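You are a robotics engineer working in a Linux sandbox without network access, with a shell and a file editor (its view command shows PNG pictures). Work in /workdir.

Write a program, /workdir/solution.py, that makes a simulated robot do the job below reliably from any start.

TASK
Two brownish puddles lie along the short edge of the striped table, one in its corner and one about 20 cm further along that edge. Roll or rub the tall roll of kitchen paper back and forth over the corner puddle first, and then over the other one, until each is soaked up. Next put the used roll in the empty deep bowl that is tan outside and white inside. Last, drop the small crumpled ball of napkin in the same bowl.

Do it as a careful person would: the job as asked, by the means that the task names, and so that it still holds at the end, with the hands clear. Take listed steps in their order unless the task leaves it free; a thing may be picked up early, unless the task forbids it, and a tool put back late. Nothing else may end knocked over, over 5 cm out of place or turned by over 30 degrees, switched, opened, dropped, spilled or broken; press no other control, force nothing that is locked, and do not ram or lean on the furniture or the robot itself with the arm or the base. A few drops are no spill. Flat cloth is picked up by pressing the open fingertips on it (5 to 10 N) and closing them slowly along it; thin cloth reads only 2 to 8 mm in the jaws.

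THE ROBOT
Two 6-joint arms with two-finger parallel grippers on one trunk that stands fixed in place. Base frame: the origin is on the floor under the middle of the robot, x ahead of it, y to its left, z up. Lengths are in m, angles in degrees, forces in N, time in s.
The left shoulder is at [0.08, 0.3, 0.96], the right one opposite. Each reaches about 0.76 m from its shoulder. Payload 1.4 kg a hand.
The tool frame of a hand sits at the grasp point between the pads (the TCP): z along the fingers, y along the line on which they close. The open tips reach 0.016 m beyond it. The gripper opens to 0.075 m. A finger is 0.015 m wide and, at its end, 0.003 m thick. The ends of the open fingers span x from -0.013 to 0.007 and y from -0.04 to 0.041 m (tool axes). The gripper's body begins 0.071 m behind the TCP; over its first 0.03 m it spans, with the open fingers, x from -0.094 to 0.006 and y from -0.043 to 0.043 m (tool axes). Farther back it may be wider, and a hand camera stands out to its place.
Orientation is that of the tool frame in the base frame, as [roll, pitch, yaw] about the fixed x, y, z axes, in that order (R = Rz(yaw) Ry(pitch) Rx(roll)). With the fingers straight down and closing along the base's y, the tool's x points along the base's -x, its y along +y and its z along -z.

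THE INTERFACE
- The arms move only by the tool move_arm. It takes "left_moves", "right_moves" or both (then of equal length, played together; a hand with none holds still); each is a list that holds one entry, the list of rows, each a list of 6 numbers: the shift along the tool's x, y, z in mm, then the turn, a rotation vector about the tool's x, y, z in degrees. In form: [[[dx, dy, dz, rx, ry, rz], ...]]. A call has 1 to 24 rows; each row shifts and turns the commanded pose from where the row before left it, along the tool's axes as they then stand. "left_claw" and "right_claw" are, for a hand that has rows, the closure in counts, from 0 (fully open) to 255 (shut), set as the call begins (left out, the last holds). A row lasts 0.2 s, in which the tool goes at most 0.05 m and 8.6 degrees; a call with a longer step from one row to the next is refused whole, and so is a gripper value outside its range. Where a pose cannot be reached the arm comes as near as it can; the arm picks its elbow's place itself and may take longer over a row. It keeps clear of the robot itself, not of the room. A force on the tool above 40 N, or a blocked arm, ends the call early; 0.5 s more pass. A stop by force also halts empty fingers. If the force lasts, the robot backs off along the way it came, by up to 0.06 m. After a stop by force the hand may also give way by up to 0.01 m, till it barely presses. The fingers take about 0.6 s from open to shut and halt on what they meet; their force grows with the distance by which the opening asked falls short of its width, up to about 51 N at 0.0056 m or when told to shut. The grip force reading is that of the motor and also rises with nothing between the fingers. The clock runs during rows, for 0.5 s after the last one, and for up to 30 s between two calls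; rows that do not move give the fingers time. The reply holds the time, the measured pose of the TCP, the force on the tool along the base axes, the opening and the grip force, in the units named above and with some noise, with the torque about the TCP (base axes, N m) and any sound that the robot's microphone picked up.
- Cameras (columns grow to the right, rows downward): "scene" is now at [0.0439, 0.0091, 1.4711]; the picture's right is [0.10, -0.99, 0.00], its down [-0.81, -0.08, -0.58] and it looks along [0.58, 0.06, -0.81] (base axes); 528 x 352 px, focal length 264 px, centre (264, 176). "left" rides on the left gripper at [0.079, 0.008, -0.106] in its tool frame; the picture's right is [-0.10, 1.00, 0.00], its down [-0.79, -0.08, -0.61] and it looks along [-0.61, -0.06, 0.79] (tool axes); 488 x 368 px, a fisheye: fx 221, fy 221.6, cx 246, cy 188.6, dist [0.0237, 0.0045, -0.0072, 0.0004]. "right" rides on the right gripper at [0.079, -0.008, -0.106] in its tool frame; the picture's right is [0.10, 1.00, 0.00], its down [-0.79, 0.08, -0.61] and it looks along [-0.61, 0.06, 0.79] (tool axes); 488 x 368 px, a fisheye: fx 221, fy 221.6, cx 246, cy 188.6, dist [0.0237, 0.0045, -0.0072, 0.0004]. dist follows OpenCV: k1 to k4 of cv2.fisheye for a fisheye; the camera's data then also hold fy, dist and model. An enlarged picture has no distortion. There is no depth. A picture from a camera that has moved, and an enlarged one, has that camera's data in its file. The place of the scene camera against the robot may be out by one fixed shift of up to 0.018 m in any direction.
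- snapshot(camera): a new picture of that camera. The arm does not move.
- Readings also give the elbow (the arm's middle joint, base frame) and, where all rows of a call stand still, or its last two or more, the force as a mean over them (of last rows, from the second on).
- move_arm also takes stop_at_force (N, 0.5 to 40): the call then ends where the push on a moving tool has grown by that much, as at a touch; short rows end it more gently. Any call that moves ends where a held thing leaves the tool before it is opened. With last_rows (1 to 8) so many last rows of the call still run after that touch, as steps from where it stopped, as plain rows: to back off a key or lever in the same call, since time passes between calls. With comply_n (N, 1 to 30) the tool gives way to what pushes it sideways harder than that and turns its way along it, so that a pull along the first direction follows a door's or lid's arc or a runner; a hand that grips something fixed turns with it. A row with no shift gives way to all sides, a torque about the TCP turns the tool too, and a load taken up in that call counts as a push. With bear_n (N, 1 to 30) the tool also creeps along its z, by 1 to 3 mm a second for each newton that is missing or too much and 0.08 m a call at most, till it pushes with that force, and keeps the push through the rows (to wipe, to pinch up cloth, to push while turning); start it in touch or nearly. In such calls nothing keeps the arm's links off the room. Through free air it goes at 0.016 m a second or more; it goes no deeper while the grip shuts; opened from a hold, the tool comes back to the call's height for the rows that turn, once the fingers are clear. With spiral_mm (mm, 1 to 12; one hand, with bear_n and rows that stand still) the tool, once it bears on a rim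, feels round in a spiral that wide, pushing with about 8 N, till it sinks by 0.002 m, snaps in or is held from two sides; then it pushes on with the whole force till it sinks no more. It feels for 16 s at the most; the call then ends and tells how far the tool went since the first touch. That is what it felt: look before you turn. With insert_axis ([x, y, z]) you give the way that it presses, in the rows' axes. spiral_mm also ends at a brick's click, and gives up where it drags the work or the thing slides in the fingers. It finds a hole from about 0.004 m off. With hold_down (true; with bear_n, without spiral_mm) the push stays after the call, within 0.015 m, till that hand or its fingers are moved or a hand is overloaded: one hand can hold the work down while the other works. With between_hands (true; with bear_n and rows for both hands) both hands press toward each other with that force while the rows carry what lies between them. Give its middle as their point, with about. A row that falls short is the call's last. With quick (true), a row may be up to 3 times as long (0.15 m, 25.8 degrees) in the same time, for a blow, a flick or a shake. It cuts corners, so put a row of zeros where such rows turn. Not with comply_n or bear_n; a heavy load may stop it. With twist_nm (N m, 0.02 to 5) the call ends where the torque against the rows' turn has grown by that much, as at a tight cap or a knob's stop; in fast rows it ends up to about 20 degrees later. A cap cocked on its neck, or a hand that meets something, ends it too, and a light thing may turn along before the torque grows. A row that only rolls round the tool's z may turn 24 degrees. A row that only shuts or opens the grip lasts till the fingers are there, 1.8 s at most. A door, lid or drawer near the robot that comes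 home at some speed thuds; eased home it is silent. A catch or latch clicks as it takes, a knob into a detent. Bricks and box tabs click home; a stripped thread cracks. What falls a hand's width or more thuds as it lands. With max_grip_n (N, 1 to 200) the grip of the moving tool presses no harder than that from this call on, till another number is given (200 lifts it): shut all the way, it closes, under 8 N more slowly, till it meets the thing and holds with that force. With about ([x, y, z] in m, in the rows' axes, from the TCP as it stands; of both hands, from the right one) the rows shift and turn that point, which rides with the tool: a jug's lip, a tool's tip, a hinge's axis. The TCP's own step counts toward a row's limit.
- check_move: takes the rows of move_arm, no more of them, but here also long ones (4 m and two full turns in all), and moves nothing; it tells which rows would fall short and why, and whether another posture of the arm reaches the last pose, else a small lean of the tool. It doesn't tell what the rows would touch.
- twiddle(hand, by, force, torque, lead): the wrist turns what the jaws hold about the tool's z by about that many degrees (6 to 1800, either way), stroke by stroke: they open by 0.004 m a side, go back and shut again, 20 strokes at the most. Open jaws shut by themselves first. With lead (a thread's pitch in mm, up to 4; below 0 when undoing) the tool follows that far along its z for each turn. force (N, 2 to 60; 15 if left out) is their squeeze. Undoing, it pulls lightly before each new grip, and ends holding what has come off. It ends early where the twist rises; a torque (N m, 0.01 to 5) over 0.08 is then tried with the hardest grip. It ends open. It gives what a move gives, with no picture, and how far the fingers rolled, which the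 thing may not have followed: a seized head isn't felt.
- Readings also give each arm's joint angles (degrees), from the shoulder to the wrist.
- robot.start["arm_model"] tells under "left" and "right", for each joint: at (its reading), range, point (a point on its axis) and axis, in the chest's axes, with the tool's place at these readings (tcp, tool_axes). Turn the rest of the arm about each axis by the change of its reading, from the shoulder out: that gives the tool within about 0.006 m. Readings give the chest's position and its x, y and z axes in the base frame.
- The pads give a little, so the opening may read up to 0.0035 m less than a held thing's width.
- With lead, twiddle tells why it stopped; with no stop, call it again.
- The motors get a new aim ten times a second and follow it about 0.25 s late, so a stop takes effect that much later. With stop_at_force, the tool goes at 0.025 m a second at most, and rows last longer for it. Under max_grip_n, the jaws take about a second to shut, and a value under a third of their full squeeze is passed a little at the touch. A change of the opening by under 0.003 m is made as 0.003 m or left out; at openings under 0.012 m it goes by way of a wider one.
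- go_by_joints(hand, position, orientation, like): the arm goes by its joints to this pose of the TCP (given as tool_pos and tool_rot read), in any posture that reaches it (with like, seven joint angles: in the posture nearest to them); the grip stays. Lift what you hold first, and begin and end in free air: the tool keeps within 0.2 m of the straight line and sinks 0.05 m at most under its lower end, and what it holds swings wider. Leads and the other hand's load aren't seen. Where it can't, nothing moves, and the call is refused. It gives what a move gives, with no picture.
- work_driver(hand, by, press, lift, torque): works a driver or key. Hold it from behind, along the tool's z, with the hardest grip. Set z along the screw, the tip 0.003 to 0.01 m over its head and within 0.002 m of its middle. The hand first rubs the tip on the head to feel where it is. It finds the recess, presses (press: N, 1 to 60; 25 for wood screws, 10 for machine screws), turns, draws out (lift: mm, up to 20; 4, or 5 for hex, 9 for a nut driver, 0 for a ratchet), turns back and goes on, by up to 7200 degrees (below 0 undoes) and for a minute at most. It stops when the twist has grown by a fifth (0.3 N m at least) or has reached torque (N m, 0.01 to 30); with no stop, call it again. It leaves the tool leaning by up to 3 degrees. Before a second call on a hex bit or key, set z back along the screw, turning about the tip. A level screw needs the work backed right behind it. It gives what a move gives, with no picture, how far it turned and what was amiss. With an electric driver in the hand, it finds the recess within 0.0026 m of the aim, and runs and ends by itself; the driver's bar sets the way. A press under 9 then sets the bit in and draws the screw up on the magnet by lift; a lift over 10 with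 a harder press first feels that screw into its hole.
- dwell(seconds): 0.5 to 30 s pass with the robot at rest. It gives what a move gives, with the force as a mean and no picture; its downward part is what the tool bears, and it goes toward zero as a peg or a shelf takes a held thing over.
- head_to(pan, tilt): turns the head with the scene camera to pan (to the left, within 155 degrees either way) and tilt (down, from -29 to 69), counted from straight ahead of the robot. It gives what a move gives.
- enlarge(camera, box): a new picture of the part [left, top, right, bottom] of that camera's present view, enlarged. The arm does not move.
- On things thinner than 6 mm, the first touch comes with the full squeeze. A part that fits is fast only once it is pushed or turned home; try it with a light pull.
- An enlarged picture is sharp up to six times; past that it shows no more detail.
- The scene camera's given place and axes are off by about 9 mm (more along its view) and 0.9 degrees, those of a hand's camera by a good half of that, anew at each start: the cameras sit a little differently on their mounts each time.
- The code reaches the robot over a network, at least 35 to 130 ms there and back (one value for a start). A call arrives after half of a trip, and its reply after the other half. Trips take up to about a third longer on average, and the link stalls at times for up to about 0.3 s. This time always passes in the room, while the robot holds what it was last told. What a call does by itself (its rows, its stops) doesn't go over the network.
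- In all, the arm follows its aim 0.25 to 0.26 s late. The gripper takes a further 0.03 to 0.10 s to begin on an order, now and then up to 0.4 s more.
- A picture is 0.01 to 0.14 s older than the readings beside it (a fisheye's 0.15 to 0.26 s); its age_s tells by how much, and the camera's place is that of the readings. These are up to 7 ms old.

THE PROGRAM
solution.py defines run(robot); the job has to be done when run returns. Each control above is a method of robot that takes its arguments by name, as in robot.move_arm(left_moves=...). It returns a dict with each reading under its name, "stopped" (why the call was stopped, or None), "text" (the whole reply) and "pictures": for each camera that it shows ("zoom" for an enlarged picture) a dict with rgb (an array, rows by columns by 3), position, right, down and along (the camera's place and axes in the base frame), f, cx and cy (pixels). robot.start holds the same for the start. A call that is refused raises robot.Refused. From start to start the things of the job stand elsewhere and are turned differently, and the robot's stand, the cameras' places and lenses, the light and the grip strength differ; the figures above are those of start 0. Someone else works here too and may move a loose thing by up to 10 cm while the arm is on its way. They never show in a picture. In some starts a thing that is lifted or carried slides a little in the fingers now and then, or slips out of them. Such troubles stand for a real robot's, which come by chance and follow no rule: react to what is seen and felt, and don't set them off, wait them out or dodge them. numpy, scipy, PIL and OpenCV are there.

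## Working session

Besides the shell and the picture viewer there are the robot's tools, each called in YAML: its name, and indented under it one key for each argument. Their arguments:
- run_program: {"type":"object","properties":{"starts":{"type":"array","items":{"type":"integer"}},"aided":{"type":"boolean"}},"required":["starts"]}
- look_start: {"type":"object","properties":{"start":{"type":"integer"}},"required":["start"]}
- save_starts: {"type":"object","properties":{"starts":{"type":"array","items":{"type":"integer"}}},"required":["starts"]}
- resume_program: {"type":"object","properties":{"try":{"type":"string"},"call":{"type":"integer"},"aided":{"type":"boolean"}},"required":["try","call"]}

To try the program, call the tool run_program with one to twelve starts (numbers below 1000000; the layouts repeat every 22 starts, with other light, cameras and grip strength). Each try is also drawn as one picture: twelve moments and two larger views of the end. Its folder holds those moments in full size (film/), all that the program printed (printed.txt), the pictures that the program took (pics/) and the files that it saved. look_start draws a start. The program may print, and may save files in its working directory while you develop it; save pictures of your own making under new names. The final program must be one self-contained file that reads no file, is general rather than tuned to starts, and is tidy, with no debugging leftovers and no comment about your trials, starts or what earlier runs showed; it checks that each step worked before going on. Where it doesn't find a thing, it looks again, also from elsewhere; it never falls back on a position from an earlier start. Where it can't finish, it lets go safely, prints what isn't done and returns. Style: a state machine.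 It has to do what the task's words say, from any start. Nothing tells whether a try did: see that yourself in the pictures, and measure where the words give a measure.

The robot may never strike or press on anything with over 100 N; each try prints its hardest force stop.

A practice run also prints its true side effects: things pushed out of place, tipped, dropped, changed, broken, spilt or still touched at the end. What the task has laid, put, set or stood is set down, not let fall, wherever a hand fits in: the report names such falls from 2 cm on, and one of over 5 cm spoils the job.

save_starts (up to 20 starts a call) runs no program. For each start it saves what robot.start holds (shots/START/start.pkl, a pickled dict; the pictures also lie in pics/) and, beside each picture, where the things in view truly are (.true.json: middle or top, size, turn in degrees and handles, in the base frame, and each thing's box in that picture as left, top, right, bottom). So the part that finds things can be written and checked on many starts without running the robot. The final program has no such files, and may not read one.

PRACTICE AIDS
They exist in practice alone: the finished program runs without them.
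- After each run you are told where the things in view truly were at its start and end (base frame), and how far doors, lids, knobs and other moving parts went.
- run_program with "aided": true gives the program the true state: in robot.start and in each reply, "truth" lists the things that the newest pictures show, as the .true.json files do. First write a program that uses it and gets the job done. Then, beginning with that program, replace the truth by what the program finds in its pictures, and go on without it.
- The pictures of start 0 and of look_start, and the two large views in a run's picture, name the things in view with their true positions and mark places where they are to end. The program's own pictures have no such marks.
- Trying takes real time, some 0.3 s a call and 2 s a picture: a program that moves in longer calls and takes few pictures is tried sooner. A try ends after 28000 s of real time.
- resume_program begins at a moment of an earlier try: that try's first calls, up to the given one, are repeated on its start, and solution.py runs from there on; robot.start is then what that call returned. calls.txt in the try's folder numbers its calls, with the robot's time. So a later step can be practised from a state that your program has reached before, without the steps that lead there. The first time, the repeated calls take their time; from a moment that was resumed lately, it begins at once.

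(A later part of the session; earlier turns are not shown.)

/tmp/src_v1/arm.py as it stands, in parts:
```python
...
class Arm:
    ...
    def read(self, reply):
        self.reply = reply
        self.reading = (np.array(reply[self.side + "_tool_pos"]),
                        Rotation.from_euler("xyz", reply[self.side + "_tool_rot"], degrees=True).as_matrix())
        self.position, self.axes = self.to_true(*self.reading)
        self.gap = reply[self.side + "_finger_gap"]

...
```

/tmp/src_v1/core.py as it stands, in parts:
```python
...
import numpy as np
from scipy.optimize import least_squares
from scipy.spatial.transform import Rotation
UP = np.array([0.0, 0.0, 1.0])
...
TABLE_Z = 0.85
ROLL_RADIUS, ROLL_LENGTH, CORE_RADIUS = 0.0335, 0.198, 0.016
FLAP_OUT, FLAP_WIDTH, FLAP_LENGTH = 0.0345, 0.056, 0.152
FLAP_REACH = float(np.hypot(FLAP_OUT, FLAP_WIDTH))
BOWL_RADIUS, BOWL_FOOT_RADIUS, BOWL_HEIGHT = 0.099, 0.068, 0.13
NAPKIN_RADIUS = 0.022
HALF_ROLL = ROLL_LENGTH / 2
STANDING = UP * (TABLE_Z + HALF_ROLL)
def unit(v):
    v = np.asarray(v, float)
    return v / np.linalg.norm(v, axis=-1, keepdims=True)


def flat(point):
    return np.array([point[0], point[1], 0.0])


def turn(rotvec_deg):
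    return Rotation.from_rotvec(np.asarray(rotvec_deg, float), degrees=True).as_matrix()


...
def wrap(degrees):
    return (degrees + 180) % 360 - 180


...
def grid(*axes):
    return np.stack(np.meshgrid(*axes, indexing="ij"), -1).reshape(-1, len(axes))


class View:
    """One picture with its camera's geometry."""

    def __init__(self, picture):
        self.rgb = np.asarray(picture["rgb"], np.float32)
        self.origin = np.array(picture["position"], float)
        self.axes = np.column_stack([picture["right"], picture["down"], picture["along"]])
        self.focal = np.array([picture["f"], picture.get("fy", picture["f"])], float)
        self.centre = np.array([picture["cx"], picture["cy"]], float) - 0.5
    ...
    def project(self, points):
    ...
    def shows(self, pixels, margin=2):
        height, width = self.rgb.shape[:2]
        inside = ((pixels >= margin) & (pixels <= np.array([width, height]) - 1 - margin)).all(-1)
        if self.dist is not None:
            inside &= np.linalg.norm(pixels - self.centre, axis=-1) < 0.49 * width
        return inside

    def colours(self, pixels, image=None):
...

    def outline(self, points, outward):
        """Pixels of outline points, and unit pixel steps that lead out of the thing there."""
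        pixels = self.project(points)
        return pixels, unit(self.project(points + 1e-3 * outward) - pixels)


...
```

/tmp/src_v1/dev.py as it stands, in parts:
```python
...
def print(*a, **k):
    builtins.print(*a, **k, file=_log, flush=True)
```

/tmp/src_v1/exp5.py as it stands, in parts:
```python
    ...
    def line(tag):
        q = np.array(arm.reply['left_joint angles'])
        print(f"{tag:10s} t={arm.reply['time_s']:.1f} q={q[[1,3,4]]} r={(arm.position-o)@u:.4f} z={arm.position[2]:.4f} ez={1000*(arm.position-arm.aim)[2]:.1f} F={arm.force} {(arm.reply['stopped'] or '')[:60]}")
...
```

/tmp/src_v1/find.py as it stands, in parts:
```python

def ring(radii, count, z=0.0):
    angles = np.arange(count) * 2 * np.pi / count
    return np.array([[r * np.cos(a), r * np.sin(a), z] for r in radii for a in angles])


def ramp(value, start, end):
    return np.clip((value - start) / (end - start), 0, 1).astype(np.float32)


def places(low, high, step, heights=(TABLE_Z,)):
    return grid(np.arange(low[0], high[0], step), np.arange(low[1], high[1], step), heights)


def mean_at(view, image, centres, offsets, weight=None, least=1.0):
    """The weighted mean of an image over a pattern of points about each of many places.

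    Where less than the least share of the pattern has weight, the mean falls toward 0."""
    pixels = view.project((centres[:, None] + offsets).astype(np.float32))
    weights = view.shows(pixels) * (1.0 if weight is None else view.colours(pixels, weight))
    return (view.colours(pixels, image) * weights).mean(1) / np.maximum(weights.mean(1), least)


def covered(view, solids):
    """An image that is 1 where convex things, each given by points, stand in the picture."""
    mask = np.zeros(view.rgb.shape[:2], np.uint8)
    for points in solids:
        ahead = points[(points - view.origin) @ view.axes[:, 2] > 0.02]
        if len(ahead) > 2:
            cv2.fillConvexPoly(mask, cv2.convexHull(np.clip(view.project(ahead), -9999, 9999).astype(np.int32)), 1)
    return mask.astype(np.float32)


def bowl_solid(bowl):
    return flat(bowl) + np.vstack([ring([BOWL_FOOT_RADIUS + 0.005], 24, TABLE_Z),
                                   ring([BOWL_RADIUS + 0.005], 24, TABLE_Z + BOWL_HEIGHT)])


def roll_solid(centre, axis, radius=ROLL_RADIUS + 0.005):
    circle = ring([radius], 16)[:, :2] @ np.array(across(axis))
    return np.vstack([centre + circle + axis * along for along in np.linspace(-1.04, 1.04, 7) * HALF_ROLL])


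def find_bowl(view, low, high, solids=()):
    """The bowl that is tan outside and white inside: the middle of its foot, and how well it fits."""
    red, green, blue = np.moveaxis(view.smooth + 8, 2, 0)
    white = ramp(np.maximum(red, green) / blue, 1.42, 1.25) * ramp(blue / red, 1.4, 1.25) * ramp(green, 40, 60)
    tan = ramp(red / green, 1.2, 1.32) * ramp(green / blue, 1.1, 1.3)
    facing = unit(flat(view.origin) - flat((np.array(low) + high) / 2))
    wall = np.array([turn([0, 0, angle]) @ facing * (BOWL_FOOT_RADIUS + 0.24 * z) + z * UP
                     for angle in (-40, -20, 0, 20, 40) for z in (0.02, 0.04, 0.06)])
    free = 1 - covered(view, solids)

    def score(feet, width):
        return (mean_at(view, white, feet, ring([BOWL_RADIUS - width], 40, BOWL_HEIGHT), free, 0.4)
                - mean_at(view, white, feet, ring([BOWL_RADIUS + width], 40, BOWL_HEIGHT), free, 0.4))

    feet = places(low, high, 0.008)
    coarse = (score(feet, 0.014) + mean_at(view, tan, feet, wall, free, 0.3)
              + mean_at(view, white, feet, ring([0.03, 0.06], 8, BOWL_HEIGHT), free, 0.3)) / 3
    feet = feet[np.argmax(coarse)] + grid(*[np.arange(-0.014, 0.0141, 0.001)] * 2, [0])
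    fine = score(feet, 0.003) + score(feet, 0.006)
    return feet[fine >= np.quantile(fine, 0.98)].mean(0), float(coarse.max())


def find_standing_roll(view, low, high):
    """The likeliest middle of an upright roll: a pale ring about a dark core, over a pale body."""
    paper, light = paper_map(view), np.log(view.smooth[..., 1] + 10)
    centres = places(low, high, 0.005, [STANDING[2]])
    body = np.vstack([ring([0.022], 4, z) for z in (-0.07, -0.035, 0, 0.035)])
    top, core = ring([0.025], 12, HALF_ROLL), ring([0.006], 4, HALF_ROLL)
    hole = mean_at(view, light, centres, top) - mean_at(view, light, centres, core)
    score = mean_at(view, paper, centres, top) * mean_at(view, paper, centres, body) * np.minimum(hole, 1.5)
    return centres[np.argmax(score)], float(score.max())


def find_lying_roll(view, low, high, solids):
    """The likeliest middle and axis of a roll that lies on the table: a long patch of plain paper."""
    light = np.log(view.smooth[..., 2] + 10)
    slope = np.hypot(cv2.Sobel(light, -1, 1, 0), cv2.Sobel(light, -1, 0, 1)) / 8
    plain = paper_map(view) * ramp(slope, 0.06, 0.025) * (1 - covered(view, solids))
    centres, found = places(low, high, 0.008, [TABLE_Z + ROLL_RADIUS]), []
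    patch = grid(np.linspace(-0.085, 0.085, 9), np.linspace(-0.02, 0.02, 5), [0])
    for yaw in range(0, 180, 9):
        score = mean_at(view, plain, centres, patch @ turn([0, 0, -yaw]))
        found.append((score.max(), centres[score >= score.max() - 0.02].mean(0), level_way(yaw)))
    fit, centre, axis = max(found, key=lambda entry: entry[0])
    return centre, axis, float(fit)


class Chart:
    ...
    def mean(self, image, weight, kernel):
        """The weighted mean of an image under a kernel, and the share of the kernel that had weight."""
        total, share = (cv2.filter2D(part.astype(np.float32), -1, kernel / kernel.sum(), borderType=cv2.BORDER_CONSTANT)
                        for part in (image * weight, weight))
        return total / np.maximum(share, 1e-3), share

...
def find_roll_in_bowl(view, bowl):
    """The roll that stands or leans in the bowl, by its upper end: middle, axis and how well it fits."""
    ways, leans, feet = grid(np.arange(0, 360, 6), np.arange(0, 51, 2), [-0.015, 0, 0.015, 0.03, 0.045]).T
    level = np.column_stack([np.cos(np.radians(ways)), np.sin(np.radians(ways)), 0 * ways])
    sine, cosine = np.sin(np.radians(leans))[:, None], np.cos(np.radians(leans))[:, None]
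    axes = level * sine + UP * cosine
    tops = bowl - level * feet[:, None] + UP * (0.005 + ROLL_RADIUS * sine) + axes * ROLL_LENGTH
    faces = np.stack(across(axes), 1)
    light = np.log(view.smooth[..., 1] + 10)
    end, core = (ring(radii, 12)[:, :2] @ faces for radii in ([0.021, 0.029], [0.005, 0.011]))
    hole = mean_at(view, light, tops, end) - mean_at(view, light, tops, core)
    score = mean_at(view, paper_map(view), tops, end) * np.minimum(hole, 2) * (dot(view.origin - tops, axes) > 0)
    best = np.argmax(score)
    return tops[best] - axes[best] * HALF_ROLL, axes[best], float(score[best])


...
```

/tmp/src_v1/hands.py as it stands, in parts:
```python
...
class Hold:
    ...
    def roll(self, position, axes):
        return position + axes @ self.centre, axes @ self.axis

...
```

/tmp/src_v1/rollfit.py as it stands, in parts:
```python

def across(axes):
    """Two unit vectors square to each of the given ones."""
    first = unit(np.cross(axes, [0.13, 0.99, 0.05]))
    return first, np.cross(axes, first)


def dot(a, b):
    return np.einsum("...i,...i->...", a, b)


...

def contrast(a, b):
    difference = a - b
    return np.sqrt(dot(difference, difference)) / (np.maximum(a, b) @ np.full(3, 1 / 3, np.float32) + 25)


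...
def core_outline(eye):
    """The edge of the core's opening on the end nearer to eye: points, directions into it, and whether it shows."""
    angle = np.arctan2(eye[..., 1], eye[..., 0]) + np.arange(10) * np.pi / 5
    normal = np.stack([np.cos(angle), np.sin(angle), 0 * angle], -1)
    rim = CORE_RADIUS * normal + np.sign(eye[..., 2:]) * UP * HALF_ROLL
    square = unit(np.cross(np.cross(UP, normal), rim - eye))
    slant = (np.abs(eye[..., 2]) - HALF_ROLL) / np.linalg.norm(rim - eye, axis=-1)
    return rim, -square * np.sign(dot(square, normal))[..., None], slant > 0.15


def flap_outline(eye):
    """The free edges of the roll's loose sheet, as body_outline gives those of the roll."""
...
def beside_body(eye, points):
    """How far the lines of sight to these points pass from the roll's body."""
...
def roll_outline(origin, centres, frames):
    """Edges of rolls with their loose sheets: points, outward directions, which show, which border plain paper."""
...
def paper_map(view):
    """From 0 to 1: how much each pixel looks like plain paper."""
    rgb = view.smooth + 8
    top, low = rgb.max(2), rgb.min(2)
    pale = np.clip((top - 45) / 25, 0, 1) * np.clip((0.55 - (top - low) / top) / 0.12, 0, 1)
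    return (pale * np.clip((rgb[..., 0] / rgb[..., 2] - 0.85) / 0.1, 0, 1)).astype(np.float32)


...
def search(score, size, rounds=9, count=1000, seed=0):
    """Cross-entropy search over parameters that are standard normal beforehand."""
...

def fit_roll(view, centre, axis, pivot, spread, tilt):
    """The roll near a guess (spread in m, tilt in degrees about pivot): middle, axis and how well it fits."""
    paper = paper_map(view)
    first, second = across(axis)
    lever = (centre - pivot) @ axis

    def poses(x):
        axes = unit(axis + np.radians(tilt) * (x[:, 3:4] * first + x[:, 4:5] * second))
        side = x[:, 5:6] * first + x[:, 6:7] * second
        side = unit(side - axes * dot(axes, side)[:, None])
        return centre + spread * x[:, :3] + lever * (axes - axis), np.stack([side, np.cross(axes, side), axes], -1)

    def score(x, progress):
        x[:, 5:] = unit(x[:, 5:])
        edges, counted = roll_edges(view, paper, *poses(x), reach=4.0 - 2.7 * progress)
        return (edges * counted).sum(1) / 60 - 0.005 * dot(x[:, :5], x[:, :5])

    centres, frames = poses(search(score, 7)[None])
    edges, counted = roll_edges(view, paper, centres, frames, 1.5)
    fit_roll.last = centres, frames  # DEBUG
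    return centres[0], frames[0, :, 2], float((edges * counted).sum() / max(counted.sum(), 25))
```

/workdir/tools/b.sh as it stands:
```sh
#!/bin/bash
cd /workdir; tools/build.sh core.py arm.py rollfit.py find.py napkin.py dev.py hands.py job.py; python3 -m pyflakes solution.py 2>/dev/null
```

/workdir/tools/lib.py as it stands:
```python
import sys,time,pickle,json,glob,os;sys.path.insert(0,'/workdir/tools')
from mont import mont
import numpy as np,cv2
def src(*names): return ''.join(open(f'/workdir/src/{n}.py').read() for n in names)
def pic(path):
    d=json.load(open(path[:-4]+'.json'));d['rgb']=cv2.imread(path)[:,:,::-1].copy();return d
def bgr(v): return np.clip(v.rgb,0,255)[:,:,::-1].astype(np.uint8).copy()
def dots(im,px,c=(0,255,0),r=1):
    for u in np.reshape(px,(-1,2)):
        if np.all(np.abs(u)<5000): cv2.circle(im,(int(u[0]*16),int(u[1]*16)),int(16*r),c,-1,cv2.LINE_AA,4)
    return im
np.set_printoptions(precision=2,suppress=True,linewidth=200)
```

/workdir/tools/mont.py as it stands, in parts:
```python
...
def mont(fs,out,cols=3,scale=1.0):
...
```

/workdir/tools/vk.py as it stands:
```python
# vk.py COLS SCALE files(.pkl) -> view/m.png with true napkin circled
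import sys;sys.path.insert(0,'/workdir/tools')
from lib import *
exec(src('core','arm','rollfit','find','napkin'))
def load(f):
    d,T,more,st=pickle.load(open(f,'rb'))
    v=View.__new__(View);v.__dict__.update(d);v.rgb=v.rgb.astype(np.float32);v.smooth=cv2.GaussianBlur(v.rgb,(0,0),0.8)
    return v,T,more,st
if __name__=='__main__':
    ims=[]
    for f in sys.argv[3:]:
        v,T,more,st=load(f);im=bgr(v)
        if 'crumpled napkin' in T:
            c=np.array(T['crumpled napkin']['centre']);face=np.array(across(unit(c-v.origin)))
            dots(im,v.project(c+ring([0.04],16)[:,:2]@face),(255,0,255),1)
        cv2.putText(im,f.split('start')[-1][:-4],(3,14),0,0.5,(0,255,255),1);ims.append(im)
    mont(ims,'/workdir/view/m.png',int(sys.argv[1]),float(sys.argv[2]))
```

```bash
cd /workdir; cat > /tmp/c.py <<'E'
import re,glob,numpy as np
np.set_printoptions(precision=1,suppress=True,linewidth=200)
nums=lambda s:np.array([float(x) for x in re.findall(r'-?\d+\.?\d*(?:e-?\d+)?',s)])
rows=[];seen=set()
for f in sorted(glob.glob('runs/0[12]*/log.txt')+glob.glob('runs/01*/printed.txt'))[::-1]:
    L=open(f).read().split('\n');s=f.split('start')[1].split('/')[0]
    k=[i for i,l in enumerate(L) if l.startswith('  shift')]
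    if not k or s in seen: continue
    k=k[0]
    try:
        sh=nums(L[k].split('cal')[0]);b=[l for l in L[k:] if l.startswith('  bowl')][0];r=[l for l in L[k:] if l.startswith('  see roll')][0]
        b0=[l for l in L if l.startswith('  bowl')][0]
    except IndexError: continue
    be=nums(b.split('err')[1]);bp=nums(b.split(']')[0]);rp=nums(r.split(']')[0])
    if len(be)!=2: continue
    seen.add(s)
    cam=np.array([0.044,0.009,1.471]);g=(rp[:2]-cam[:2])/(0.949-cam[2])-(bp[:2]-cam[:2])/(0.98-cam[2])
    rows.append((s,sh,be,g));print(s,'shift',sh,'before',nums(b0.split('err')[1]),'after',be,'flat',be-sh[2]*g)
for k in (0,.25,.5,.75,1):
    E=np.array([be-(1-k)*sh[2]*g for s,sh,be,g in rows]);print(k,E.mean(0),E.std(0),np.sort(np.linalg.norm(E,axis=1))[-4:])
E
python3 /tmp/c.py
```

```text
7 shift [ 2.5 14.1  5.4] before [-7. -6.] after [-2.  6.] flat [-0.7 10. ]
21 shift [-5.6 11.  -2.4] before [ 0. -6.] after [-7.  7.] flat [-7.5  6.3]
17 shift [-19.6  -7.9  -3.3] before [22.  3.] after [-0. -4.] flat [-0.9 -5.5]
12 shift [ 6.  20.4 -8.7] before [ -2. -17.] after [-8.  2.] flat [-9.9 -4.9]
105 shift [ 2.4 -5.4 -2.1] before [-5.  5.] after [-4.  1.] flat [-4.6  0.1]
104 shift [14.  -3.7  0.7] before [-18.   4.] after [-3.  0.] flat [-2.8  0.4]
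103 shift [-22.5  -8.4  24.3] before [-16.   7.] after [-25.  -8.] flat [-16.    4.3]
102 shift [ 9.  11.6  4. ] before [-12. -10.] after [1. 2.] flat [1.4 3.8]
101 shift [  0.7 -19.4  -6.7] before [-5. 11.] after [-7. -7.] flat [ -9.5 -11.6]
100 shift [ 10.   12.8 -17.1] before [ -2. -20.] after [-3.  7.] flat [-6.6 -6.3]
10 shift [9.1 8.6 0. ] before [-9. -8.] after [-1.  1.] flat [-1.  1.]
1 shift [18.9 -3.8  5.5] before [-20.   3.] after [ 3. -3.] flat [ 4.4 -0.5]
0 [-4.5 -0.2] [5.5 5.8] [10.  11.  15.  16.6]
0.25 [-4.5 -0.1] [5.7 4.9] [ 9.8  9.9 13.7 18.3]
0.5 [-4.6  0. ] [6.  4.4] [ 9.1  9.8 12.4 20.6]
0.75 [-4.6  0.2] [6.5 4.4] [ 8.5  9.9 11.2 23.3]
1 [-4.7  0.3] [6.9 4.8] [ 8.2  9.9  9.9 26.2]
```

```bash
cd /workdir; cat > /tmp/f.py <<'E'
import sys;sys.path.insert(0,'/workdir/tools')
from vk import *
ims=[]
for f in ('runs/020_start103/v001_survey.pkl','runs/020_start101/v001_survey.pkl'):
    v,T,more,st=load(f);im=cv2.resize(bgr(v),None,fx=2,fy=2,interpolation=cv2.INTER_CUBIC)
    b,_=find_bowl(v,np.array([0.32,-0.4]),np.array([0.92,0.44]))
    dots(im,v.project(b+ring([BOWL_RADIUS],40,BOWL_HEIGHT))*2+.5,(0,255,0),1.2)
    t=np.array(T['enamel bowl']['centre']);dots(im,v.project(t+ring([BOWL_RADIUS],40,0.065))*2+.5,(255,0,255),1.2)
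    t=np.array(T['kitchen roll']['centre']);dots(im,v.project(t+np.vstack([ring([ROLL_RADIUS],20,z) for z in(-.099,.099)]))*2+.5,(255,0,255),1.2)
    t=np.array(T['crumpled napkin']['centre']);dots(im,v.project(t+ring([.022],12))*2+.5,(255,0,255),1.2)
    ims.append(im[100:560,250:900])
mont(ims,'view/m.png',2,1.2)
E
python3 /tmp/f.py
```

```text
(no output)
```

View /workdir/view/m.png

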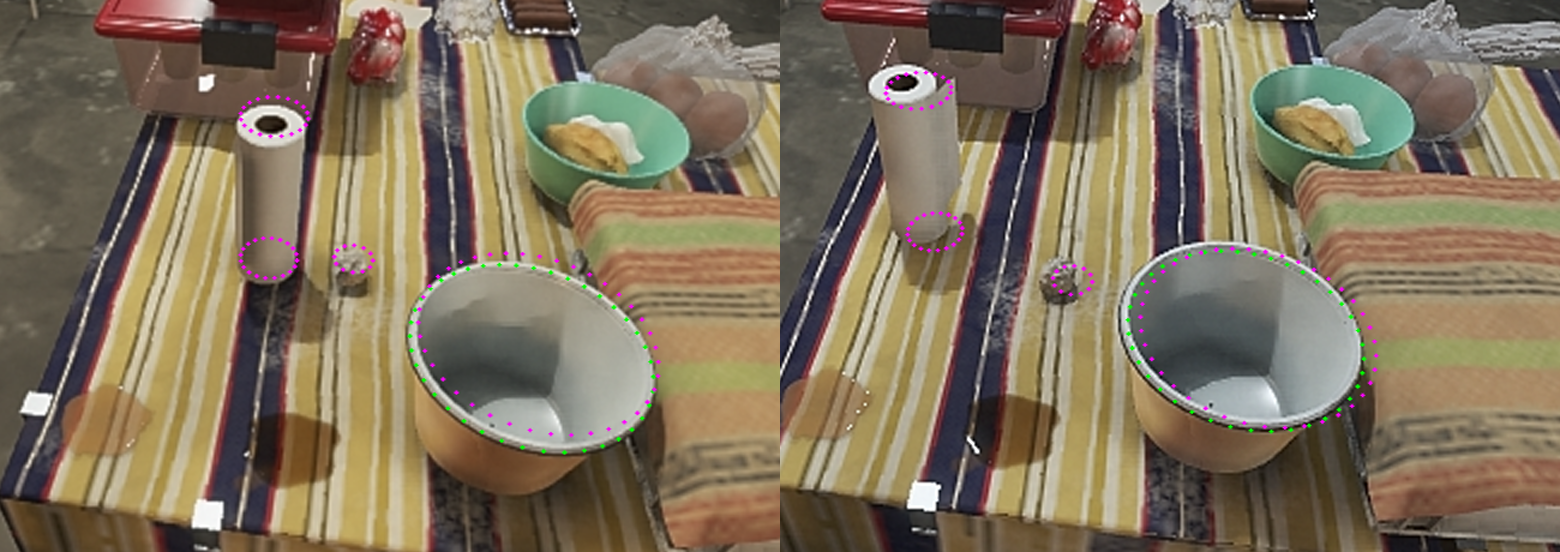

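```bash
cd /workdir; cat > /tmp/f.py <<'E'
import sys;sys.path.insert(0,'/workdir/tools')
from vk import *
ims=[]
for s in (103,100,12,21):
    fs=sorted(glob.glob(f'runs/020_start{s}/pics/*zoom*.png'));v=View(pic(fs[1]))
    v0,T,more,st=load(f'runs/020_start{s}/v001_survey.pkl')
    g,_=find_standing_roll(v0,np.array([0.32,-0.4]),np.array([0.92,0.44]))
    c,a,q=fit_roll(v,g,UP,g,0.015,0.7);C,F=fit_roll.last
    im=bgr(v);P,O,free,plain=roll_outline(v.origin,C,F);dots(im,v.project(P[0][free[0]]),(0,255,0),1)
    print(s,g,c,q,T['kitchen roll']['centre']);ims.append(im[:,150:380])
mont(ims,'view/m.png',4,1.7)
E
python3 /tmp/f.py
```

```text
103 [0.66 0.07 0.95] [0.69 0.07 0.93] 0.41335544847462274 [0.68, 0.068, 0.949]
100 [0.75 0.16 0.95] [0.72 0.15 0.96] 0.4798142872159443 [0.727, 0.164, 0.949]
12 [0.73 0.15 0.95] [0.72 0.15 0.96] 0.4770892358595325 [0.727, 0.164, 0.949]
21 [ 0.74 -0.03  0.95] [ 0.73 -0.03  0.95] 0.3633895101426523 [0.728, -0.027, 0.949]
```

View /workdir/view/m.png

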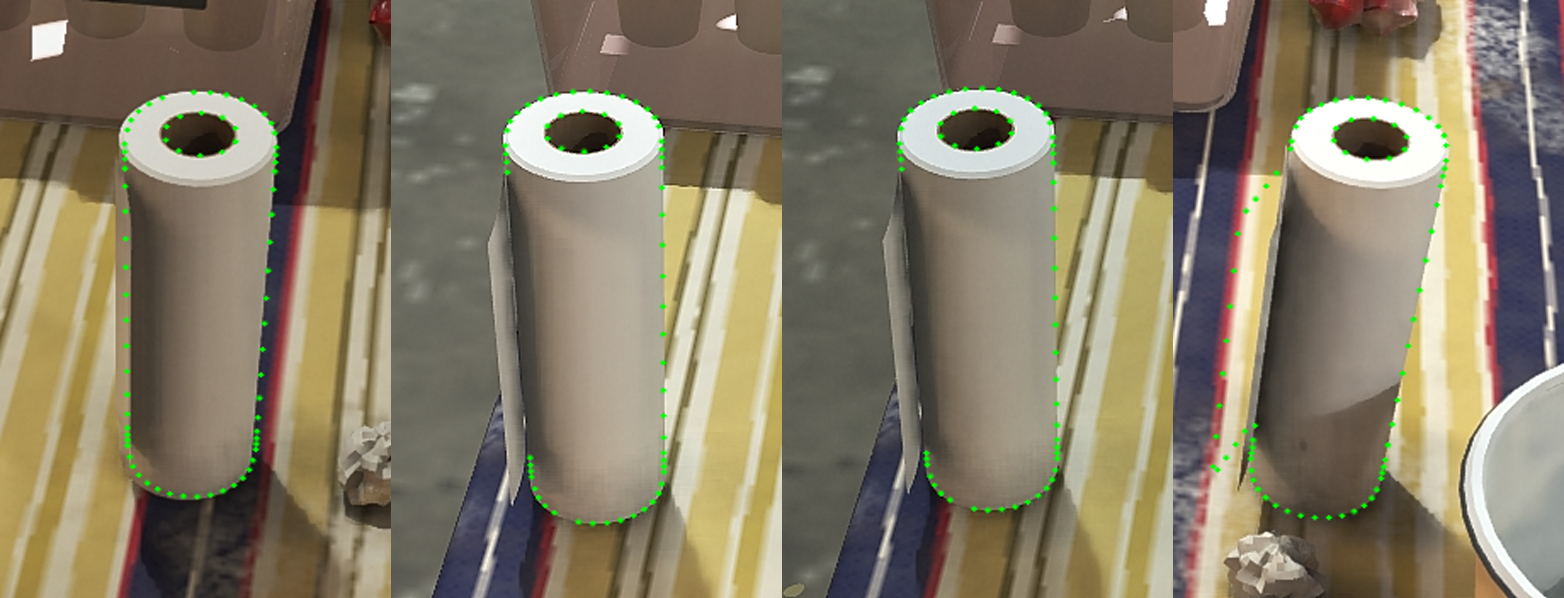

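```bash
cd /workdir; python3 tools/vk.py 3 1.0 $(for s in 1 7 21 101 102 104; do ls runs/020_start$s/*_before.pkl | head -1; done)
```

```text
(no output)
```

View /workdir/view/m.png

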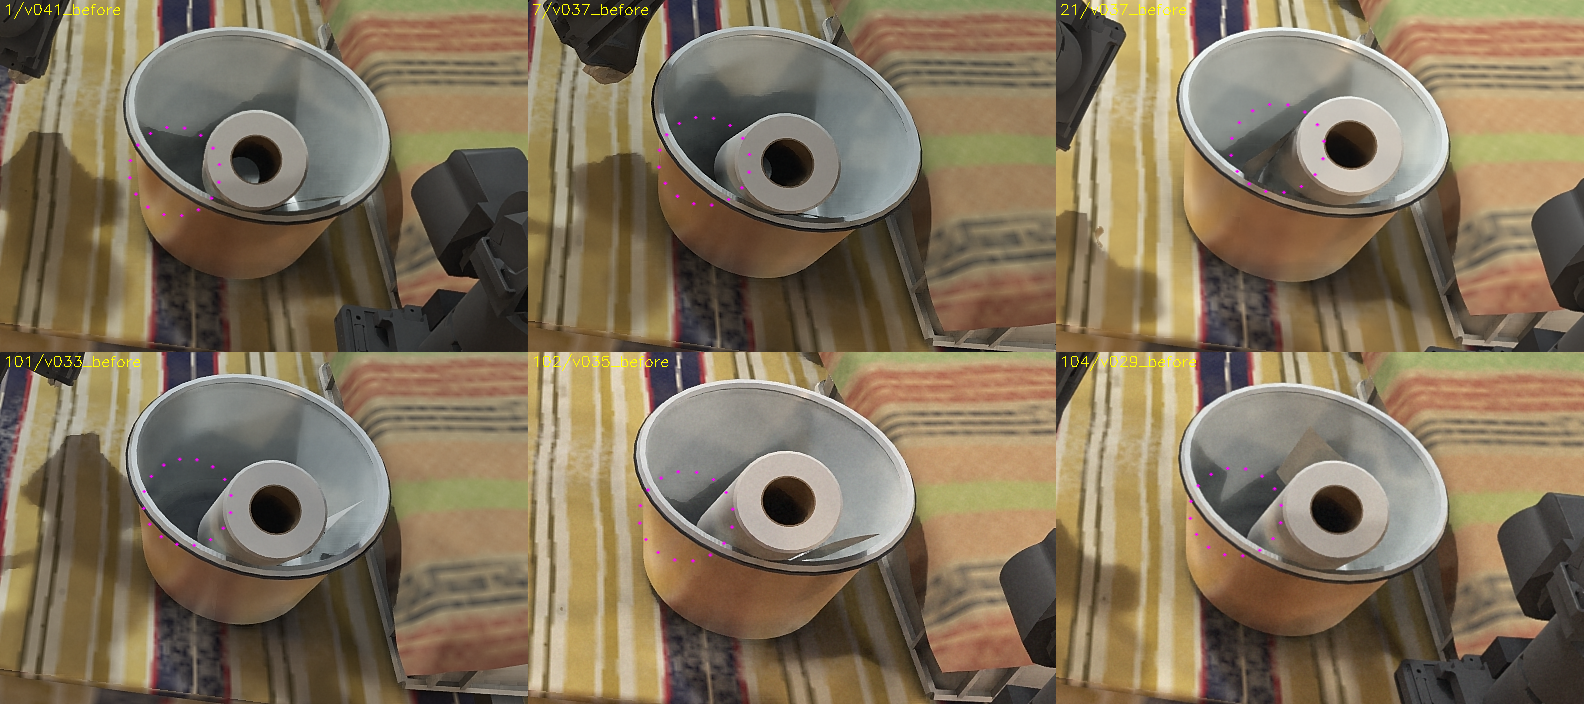

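```bash
cd /workdir; cat > /tmp/f.py <<'E'
import sys;sys.path.insert(0,'/workdir/tools')
from vk import *
def fit_rim(view,bowl,depth,R,solids=()):
    light,free=np.log(view.smooth[...,2]+10),1-covered(view,solids)
    ray=unit(bowl+UP*BOWL_HEIGHT-view.origin)
    ways=np.array([[0.006,0,0],[0,0.006,0],depth*ray])
    def score(x,progress):
        reach=0.004-0.003*progress
        inner,outer=(view.project((bowl+x@ways)[:,None]+ring([R+side*reach],48,BOWL_HEIGHT)) for side in(-1,1))
        w=view.colours(inner,free)*view.shows(inner)
        return (np.tanh(2*(view.colours(inner,light)-view.colours(outer,light)))*w).mean(1)-0.002*dot(x,x)
    x=search(score,3,count=400);return bowl+x@ways,score(x[None],1)[0]
LO,HI=np.array([0.32,-0.4]),np.array([0.92,0.44])
data=[]
for d in sorted(glob.glob('runs/020*')):
    v0,T,more,st=load(d+'/v001_survey.pkl');v=View(pic(sorted(glob.glob(d+'/pics/*zoom*.png'))[1]))
    g,_=find_standing_roll(v0,LO,HI);c,a,q=fit_roll(v,g,UP,g,0.015,0.7);b,_=find_bowl(v0,LO,HI)
    z=None
    for f in glob.glob(d+'/*before.pkl')[:1]:
        z,T2,_,st=load(f);sh=z.origin-v0.origin;z.origin=v0.origin;z=z,st['bowl']-flat(sh)
    data.append((d[9:],v0,c,b,T,z))
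for R in (0.096,0.097,0.098,0.099):
    E=[]
    for s,v0,c,b,T,z in data:
        r,q=fit_rim(v0,b,0.015,R);dz=TABLE_Z-r[2]
        ray=c-v0.origin;seen=v0.origin+ray*(STANDING[2]-dz-v0.origin[2])/ray[2]
        sh=T['kitchen roll']['centre']-seen;e=(r+sh-T['enamel bowl']['centre'])[:2]*1000
        E.append([*e,dz*1000,q*100,1000*(TABLE_Z-fit_rim(z[0],z[1],0.015,R)[0][2]) if z else np.nan,1000*(STANDING[2]-c[2])])
    E=np.array(E);print(R,E.mean(0),E.std(0))
    if R==0.098: print(E.round(1).T)
E
python3 /tmp/f.py
```

```text
0.096 [  4.32  14.89 -28.78  43.53    nan  -0.77] [6.07 4.68 6.01 8.24  nan 7.35]
0.097 [  4.2   14.06 -26.53  45.79    nan  -0.77] [3.69 3.41 6.82 4.89  nan 7.35]
0.098 [  3.06  11.56 -21.8   45.86    nan  -0.77] [3.86 3.32 7.44 4.54  nan 7.35]
[[  7.7   9.2  -3.8   1.9   7.2   1.9  -1.1   1.5   3.4   7.4   2.   -0.5]
 [  8.4  14.1  13.2   8.2   9.3  13.5  10.4  11.9  19.6   9.3   7.4  13.5]
 [-11.9 -21.1 -31.6 -23.2 -25.5 -14.1 -14.6 -24.5 -34.1 -29.5 -20.7 -10.7]
 [ 47.9  42.2  43.2  46.4  42.6  50.7  46.   46.3  44.4  42.   40.9  57.9]
 [ -8.7   nan   0.5 -23.1 -24.3   nan -12.1   nan   nan   nan -17.8  -7.5]
 [  5.2   0.7 -15.8  -6.8   3.6  14.3   0.6  -3.3  -8.5  -1.8  -2.1   4.7]]
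0.099 [  2.03   8.99 -17.08  46.07    nan  -0.77] [3.56 2.99 7.82 4.46  nan 7.35]
```

```bash
cd /workdir; sed -i 's/for R in (0.096,0.097,0.098,0.099)/for R in (0.1,0.101,0.102,0.103)/; s/if R==0.098/if R==0.102/' /tmp/f.py; cat >> /tmp/f.py <<'E'
ims=[]
for s,v0,c,b,T,z in data:
    if z and len(ims)<3:
        r,q=fit_rim(z[0],z[1],0.015,0.102);im=cv2.resize(bgr(z[0]),None,fx=2,fy=2,interpolation=cv2.INTER_CUBIC)
        dots(im,z[0].project(r+ring([0.102],60,BOWL_HEIGHT))*2+.5,(0,255,0),1.2);ims.append(im[20:500,220:820])
mont(ims,'view/m.png',3,0.9)
E
python3 /tmp/f.py
```

```text
0.1 [  0.87   6.3  -12.22  45.78    nan  -0.77] [3.67 2.73 7.35 4.46  nan 7.35]
0.101 [-0.16  3.88 -7.75 45.81   nan -0.77] [3.78 2.47 7.91 4.27  nan 7.35]
0.102 [-1.34  1.19 -2.85 45.57   nan -0.77] [3.77 2.56 8.04 4.35  nan 7.35]
[[  2.5   3.5  -5.1  -5.2   5.4  -4.2  -5.   -3.7  -0.2   2.6  -1.6  -5.1]
 [ -0.3   4.7   0.2  -4.6   0.1   4.3   0.4   3.4   4.4   0.9   1.4  -0.7]
 [  7.8  -2.1 -15.9  -4.1  -5.9   5.4   4.8  -5.3 -15.1 -10.8  -1.5   8.6]
 [ 46.7  41.7  45.4  45.8  42.1  49.5  44.9  46.1  44.8  42.2  40.2  57.5]
 [ 10.8   nan -14.6  -5.   -3.8   nan   6.9   nan   nan   nan   1.   11.9]
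 [  5.2   0.7 -15.8  -6.8   3.6  14.3   0.6  -3.3  -8.5  -1.8  -2.1   4.7]]
0.103 [-2.53 -1.3   1.81 45.33   nan -0.77] [3.91 2.84 8.09 4.34  nan 7.35]
```

View /workdir/view/m.png

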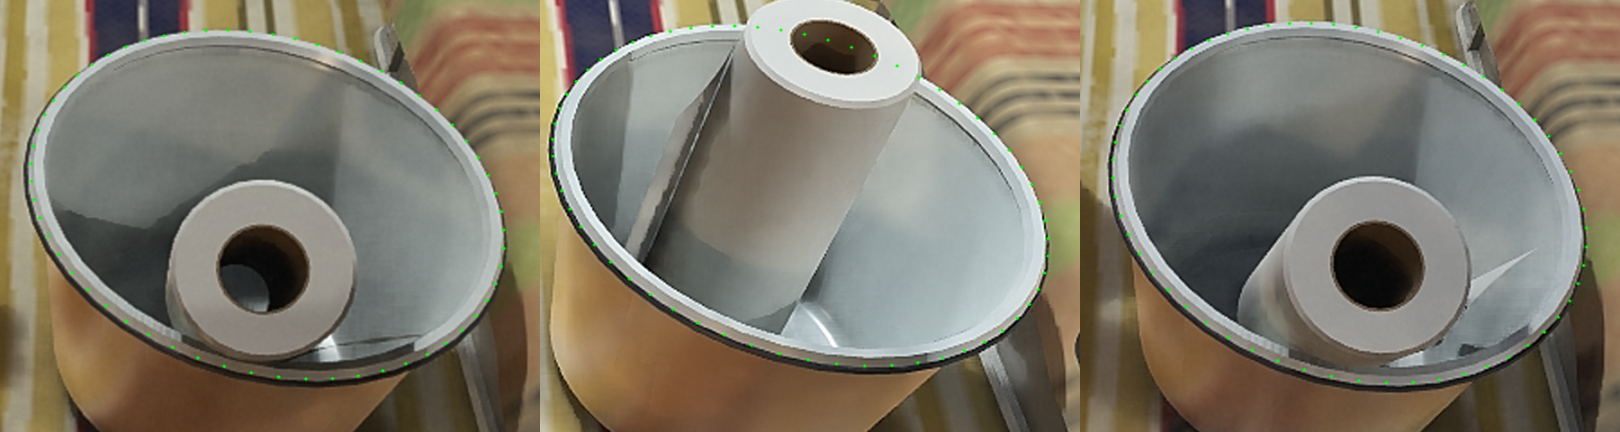

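```bash
cd /workdir/src; python3 - <<'E'
import re
def sub(path, old, new, count=1):
    s=open(path).read(); assert old in s, (path, old[:60]); open(path,'w').write(s.replace(old,new,count))
def cut(path, start, end, new=''):
    s=open(path).read(); i=s.index(start); j=s.index(end,i) if end else len(s); open(path,'w').write(s[:i]+new+s[j:])

# core: shared helpers and the Roll
sub('core.py','BOWL_RADIUS, BOWL_FOOT_RADIUS, BOWL_HEIGHT = 0.099, 0.068, 0.13','BOWL_RADIUS, BOWL_LIP_RADIUS, BOWL_FOOT_RADIUS, BOWL_HEIGHT = 0.099, 0.102, 0.068, 0.13')
sub('core.py','class View:','''def ring(radii, count, z=0.0):
    angles = np.arange(count) * 2 * np.pi / count
    return np.array([[r * np.cos(a), r * np.sin(a), z] for r in radii for a in angles])


def across(axes):
    """Two unit vectors square to each of the given ones."""
    first = unit(np.cross(axes, [0.13, 0.99, 0.05]))
    return first, np.cross(axes, first)


def dot(a, b):
    return np.einsum("...i,...i->...", a, b)


def ramp(value, start, end):
    return np.clip((value - start) / (end - start), 0, 1).astype(np.float32)


def saturate(value, knee):
    return value / (value + knee)


class Roll:
    """The roll's middle, its axis, and the way to its flap's edge: a zero vector while that isn't known.

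    The flap is the loose last sheet. A held roll's axis points to the held end."""

    CIRCLE = ring([1.0], 12)[:, :2]

    def __init__(self, centre, axis, flap=(0, 0, 0)):
        self.centre, self.axis, self.flap = centre, axis, np.array(flap) - axis * (axis @ flap)

    def carried_to(self, position, axes):
        return Roll(position + axes @ self.centre, axes @ self.axis, axes @ self.flap)

    def seen_from(self, position, axes):
        return self.carried_to(-position @ axes, axes.T)

    def along(self, reach, count):
        return self.centre + np.outer(np.linspace(-reach, reach, count), self.axis)

    @property
    def end(self):
        return self.centre + HALF_ROLL * self.axis

    @property
    def flap_edge(self):
        return self.along(FLAP_LENGTH / 2, 7) + FLAP_REACH * self.flap

    @property
    def lowest(self):
        """The height of its lowest point above the table."""
        rim = self.centre[2] - abs(self.axis[2]) * HALF_ROLL - np.hypot(*self.axis[:2]) * ROLL_RADIUS
        return min(rim, self.flap_edge[:, 2].min()) - TABLE_Z

    def points(self, margin=0.005):
        """Points that enclose it."""
        circle = (ROLL_RADIUS + margin) * self.CIRCLE @ np.array(across(self.axis))
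        return np.vstack([(self.along(HALF_ROLL + margin, 9)[:, None] + circle).reshape(-1, 3), self.flap_edge])

    def distance(self, points):
        """How far points lie from it."""
        def from_rod(centre, radius, half):
            along = (points - centre) @ self.axis
            aside = np.linalg.norm(points - centre - along[..., None] * self.axis, axis=-1) - radius
            beyond = np.abs(along) - half
            return np.hypot(np.maximum(aside, 0), np.maximum(beyond, 0)) + np.minimum(np.maximum(aside, beyond), 0)

        return np.minimum(from_rod(self.centre, ROLL_RADIUS, HALF_ROLL),
                          from_rod(self.centre + (FLAP_REACH - 0.012) * self.flap, 0.012, FLAP_LENGTH / 2))


class View:''')
sub('core.py','''    def outline(self, points, outward):''','''    def at_height(self, point, z):
        """The place at this height on the line of sight to a point."""
        return self.origin + (point - self.origin) * (z - self.origin[2]) / (point[2] - self.origin[2])

    def outline(self, points, outward):''')
cut('rollfit.py','def across(axes):','def contrast(')
sub('rollfit.py','slant > 0.15','slant > 0.3')
sub('rollfit.py','''def fit_roll(view, centre, axis, pivot, spread, tilt):
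    """The roll near a guess (spread in m, tilt in degrees about pivot): middle, axis and how well it fits."""
    paper = paper_map(view)''','''def fit_roll(view, guess, pivot, spread, tilt):
    """The roll near a guess (spread in m, tilt in degrees about pivot), and how well it fits."""
    paper, centre, axis = paper_map(view), guess.centre, guess.axis''')
sub('rollfit.py','''    return centres[0], frames[0, :, 2], float((edges * counted).sum() / max(counted.sum(), 25))
''','''    return Roll(centres[0], frames[0, :, 2], guess.flap), float((edges * counted).sum() / max(counted.sum(), 25))


def likeness(view, points):
    """A picture's logarithm, how far each pixel's hue is from that at these points, and how steeply it changes."""
    log = np.log(view.smooth + 10)
    hue = log - log.mean(2, keepdims=True)
    own = np.median(view.colours(view.project(points), hue), 0)
    slope = np.hypot(cv2.Sobel(log, -1, 1, 0), cv2.Sobel(log, -1, 0, 1)).mean(2) / 8
    return log, np.linalg.norm(hue - own, axis=2), slope


def flap_scores(view, roll):
    """Ways in which the roll's flap may stick out, and how well a picture bears out each."""
    frames = np.column_stack([*across(roll.axis), roll.axis]) @ turn(np.outer(np.arange(0, 360, 4), UP))
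    back, eye = frames.transpose(0, 2, 1), ((view.origin - roll.centre) @ frames)[:, None]
    log, off_hue, slope = likeness(view, roll.along(0.07, 30))
    plain = ramp(off_hue, 0.16, 0.08) * ramp(slope, 0.05, 0.02)

    sheet = grid([FLAP_OUT], np.linspace(0.1, 0.95, 10) * FLAP_WIDTH, np.linspace(-0.067, 0.075, 12)) + 0 * eye
    pixels = view.project(roll.centre + sheet @ back)
    shown = (beside_body(eye, sheet) > 0.003) * view.shows(pixels) * np.abs(unit(sheet - eye)[..., 0])
    face = ((2 * view.colours(pixels, plain) - 1) * shown).mean(1)

    border, outward = flap_outline(eye)
    pixels, out = view.outline(roll.centre + border @ back, outward @ back)
    step = np.max([np.linalg.norm(view.colours(pixels + k * out, log) - view.colours(pixels + (k - 3) * out, log), axis=-1)
                   for k in (0, 1.5, 3)], 0)
    apart = beside_body(eye, border)
    in_front = (apart < -0.004) & (dot(border[..., :2], eye[..., :2]) > ROLL_RADIUS ** 2)
    edges = ((saturate(step, 0.1) - 0.45) * in_front
             + (saturate(step, 0.25) * view.colours(pixels - 4 * out, plain) - 0.2) * (apart > 0.003))
    return frames @ unit([FLAP_OUT, FLAP_WIDTH, 0]), face + (edges * view.shows(pixels)).mean(1)


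def find_flap(sightings):
    """The way in which the flap sticks out, from pictures, each with the roll as it fits that one."""
    ways, scores = zip(*(flap_scores(view, roll) for view, roll in sightings))
    score = np.mean(scores, 0)
    score = gaussian_filter1d(score, 1.5, mode="wrap") + 0.5 * gaussian_filter1d(score, 8, mode="wrap")
    return ways[-1][np.argmax(score)]


def rim_shift(view, hold):
    """How far the held roll's end lies beyond its place, along its axis (all in the tool frame)."""
    angles, shifts = np.radians(np.linspace(-35, 35, 9)), np.arange(-0.04, 0.02, 0.0005)
    arc = np.outer(ROLL_RADIUS * np.cos(angles), np.cross([0, 1, 0], hold.axis)) * -1 + np.outer(np.sin(angles), [0, 0.026, 0])
    points = hold.end + arc + shifts[:, None, None] * hold.axis
    _, off_hue, slope = likeness(view, points[:30].reshape(-1, 3))
    pixels = view.project(points)
    paper = ramp(view.colours(pixels, off_hue), 0.22, 0.1).mean(1)
    edge = np.minimum(np.median(view.colours(pixels, slope), 1), 0.15)
    return shifts[np.argmax(np.cumsum(paper - 0.6) + 60 * edge)]
''')
sub('core.py','from scipy.optimize','from scipy.ndimage import gaussian_filter1d\nfrom scipy.optimize')
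cut('find.py','def ring(radii','def places(')
cut('find.py','def roll_solid(','def find_bowl(')
cut('find.py','def find_bowl(','def find_standing_roll(','''def find_bowl(view, low, high, solids=(), depth=0.0):
    """The bowl that is tan outside and white inside: the middle of its foot, and how well it fits.

    Given a depth, the size of its rim may move it by about that much along the line of sight."""
    red, green, blue = np.moveaxis(view.smooth + 8, 2, 0)
    white = ramp(np.maximum(red, green) / blue, 1.42, 1.25) * ramp(blue / red, 1.4, 1.25) * ramp(green, 40, 60)
    tan = ramp(red / green, 1.2, 1.32) * ramp(green / blue, 1.1, 1.3)
    facing = unit(flat(view.origin) - flat((np.array(low) + high) / 2))
    wall = np.array([turn([0, 0, angle]) @ facing * (BOWL_FOOT_RADIUS + 0.24 * z) + z * UP
                     for angle in (-40, -20, 0, 20, 40) for z in (0.02, 0.04, 0.06)])
    free, light, feet = 1 - covered(view, solids), np.log(blue), places(low, high, 0.008)
    fits = (mean_at(view, white, feet, ring([BOWL_RADIUS - 0.014], 40, BOWL_HEIGHT), free, 0.4)
            - mean_at(view, white, feet, ring([BOWL_RADIUS + 0.014], 40, BOWL_HEIGHT), free, 0.4)
            + mean_at(view, white, feet, ring([0.03, 0.06], 8, BOWL_HEIGHT), free, 0.3)
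            + mean_at(view, tan, feet, wall, free, 0.3)) / 3
    foot = feet[np.argmax(fits)]
    ways = np.array([[0.006, 0, 0], [0, 0.006, 0], depth * unit(foot + UP * BOWL_HEIGHT - view.origin)])

    def score(x, progress):
        inner, outer = (view.project((foot + x @ ways)[:, None] + ring([BOWL_LIP_RADIUS + reach], 48, BOWL_HEIGHT))
                        for reach in np.array([-1, 1]) * (0.004 - 0.003 * progress))
        edge = np.tanh(2 * (view.colours(inner, light) - view.colours(outer, light)))
        return (edge * view.colours(inner, free) * view.shows(inner)).mean(1) - 0.002 * dot(x, x)

    return foot + search(score, 3, count=400) @ ways, float(fits.max())


''')
sub('find.py','"""The likeliest middle of an upright roll:','"""The likeliest upright roll, and how well it fits:')
sub('find.py','    return centres[np.argmax(score)], float(score.max())','    return Roll(centres[np.argmax(score)], UP), float(score.max())')
sub('find.py','"""The likeliest middle and axis of a roll that lies on the table:','"""The likeliest roll that lies on the table, and how well it fits:')
sub('find.py','    return centre, axis, float(fit)','    return Roll(centre, axis), float(fit)')
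sub('find.py','by its upper end: middle, axis and how well it fits."""','found by its upper end, and how well it fits."""')
sub('find.py','return tops[best] - axes[best] * HALF_ROLL, axes[best], float(score[best])','return Roll(tops[best] - axes[best] * HALF_ROLL, axes[best]), float(score[best])')
E
cd /workdir; cat > /tmp/f.py <<'E'
import sys;sys.path.insert(0,'/workdir/tools');sys.path.insert(0,'/tmp')
from vk import *
def unpack(d):
    v=View.__new__(View);v.__dict__.update(d);v.rgb=v.rgb.astype(np.float32);v.smooth=cv2.GaussianBlur(v.rgb,(0,0),0.8);return v
LO,HI=np.array([0.32,-0.4]),np.array([0.92,0.44])
for d,views in pickle.load(open('/tmp/flapdata.pkl','rb')):
    if not views: continue
    use=[(unpack(v),Roll(c,a)) for tag,v,c,a,yaw in views if abs(wrap(yaw-views[0][4]))<3 and (tag!='study' or '006' in d)][:3 if '006' in d else 2]
    if '020' in d:
        v0,T,more,st=load(d+'/v001_survey.pkl');v=View(pic(sorted(glob.glob(d+'/pics/*zoom*.png'))[1]))
        g,_=find_standing_roll(v0,LO,HI);use=[(v,fit_roll(v,g,g.centre,0.015,0.7)[0])]+use
    f=find_flap(use);print(d[5:],round(wrap(np.degrees(np.arctan2(f[1],f[0]))-views[0][4]+47)),end='; ')
E
python3 /tmp/f.py
```

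```text
006_start0 6; 006_start1 12; 006_start10 2; 006_start2 -19; 006_start3 -9; 006_start4 -5; 006_start5 -6; 006_start6 3; 006_start7 4; 006_start8 -4; 006_start9 6; 020_start1 8; 020_start10 2; 020_start100 -144; 020_start101 2; 020_start102 6; 020_start103 -166; 020_start104 -3; 020_start105 2; 020_start12 -140; 020_start17 -6; 020_start21 -155; 020_start7 0; 
```

```bash
cd /workdir; cat > /tmp/f.py <<'E'
import sys;sys.path.insert(0,'/workdir/tools');sys.path.insert(0,'/tmp')
from vk import *
def unpack(d):
    v=View.__new__(View);v.__dict__.update(d);v.rgb=v.rgb.astype(np.float32);v.smooth=cv2.GaussianBlur(v.rgb,(0,0),0.8);return v
LO,HI=np.array([0.32,-0.4]),np.array([0.92,0.44]);ims=[]
for d,views in pickle.load(open('/tmp/flapdata.pkl','rb')):
    if d[5:] not in('020_start100','020_start103','020_start21'): continue
    use=[(unpack(v),Roll(c,a)) for tag,v,c,a,yaw in views if abs(wrap(yaw-views[0][4]))<3 and tag!='study'][:2]
    v0,T,more,st=load(d+'/v001_survey.pkl');v=View(pic(sorted(glob.glob(d+'/pics/*zoom*.png'))[1]))
    g,_=find_standing_roll(v0,LO,HI);use=[(v,fit_roll(v,g,g.centre,0.015,0.7)[0])]+use
    pl=np.full((352,300,3),255,np.uint8);cv2.line(pl,(0,150),(300,150),(0,0,0));cv2.line(pl,(150,0),(150,352),(0,0,0))
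    for (v,r),col in zip(use,[(255,0,0),(0,170,0),(0,0,255)]):
        w,s=flap_scores(v,r);a=wrap(np.degrees(np.arctan2(w[:,1],w[:,0]))-views[0][4]+47);o=np.argsort(a)
        cv2.polylines(pl,[np.column_stack([150+a[o]*300/360,150-s[o]*250]).astype(np.int32)],False,col)
        F=turn([0,0,views[0][4]-105]);P,_=flap_outline(((v.origin-r.centre)@F)[None,None])
        im=dots(bgr(v),v.project(r.centre+P[0]@F.T),(255,0,255),1.2);ims.append(im[:352,110:410])
    ims.append(pl)
mont(ims,'view/m.png',4,1.0)
E
python3 /tmp/f.py
```

```text
(no output)
```

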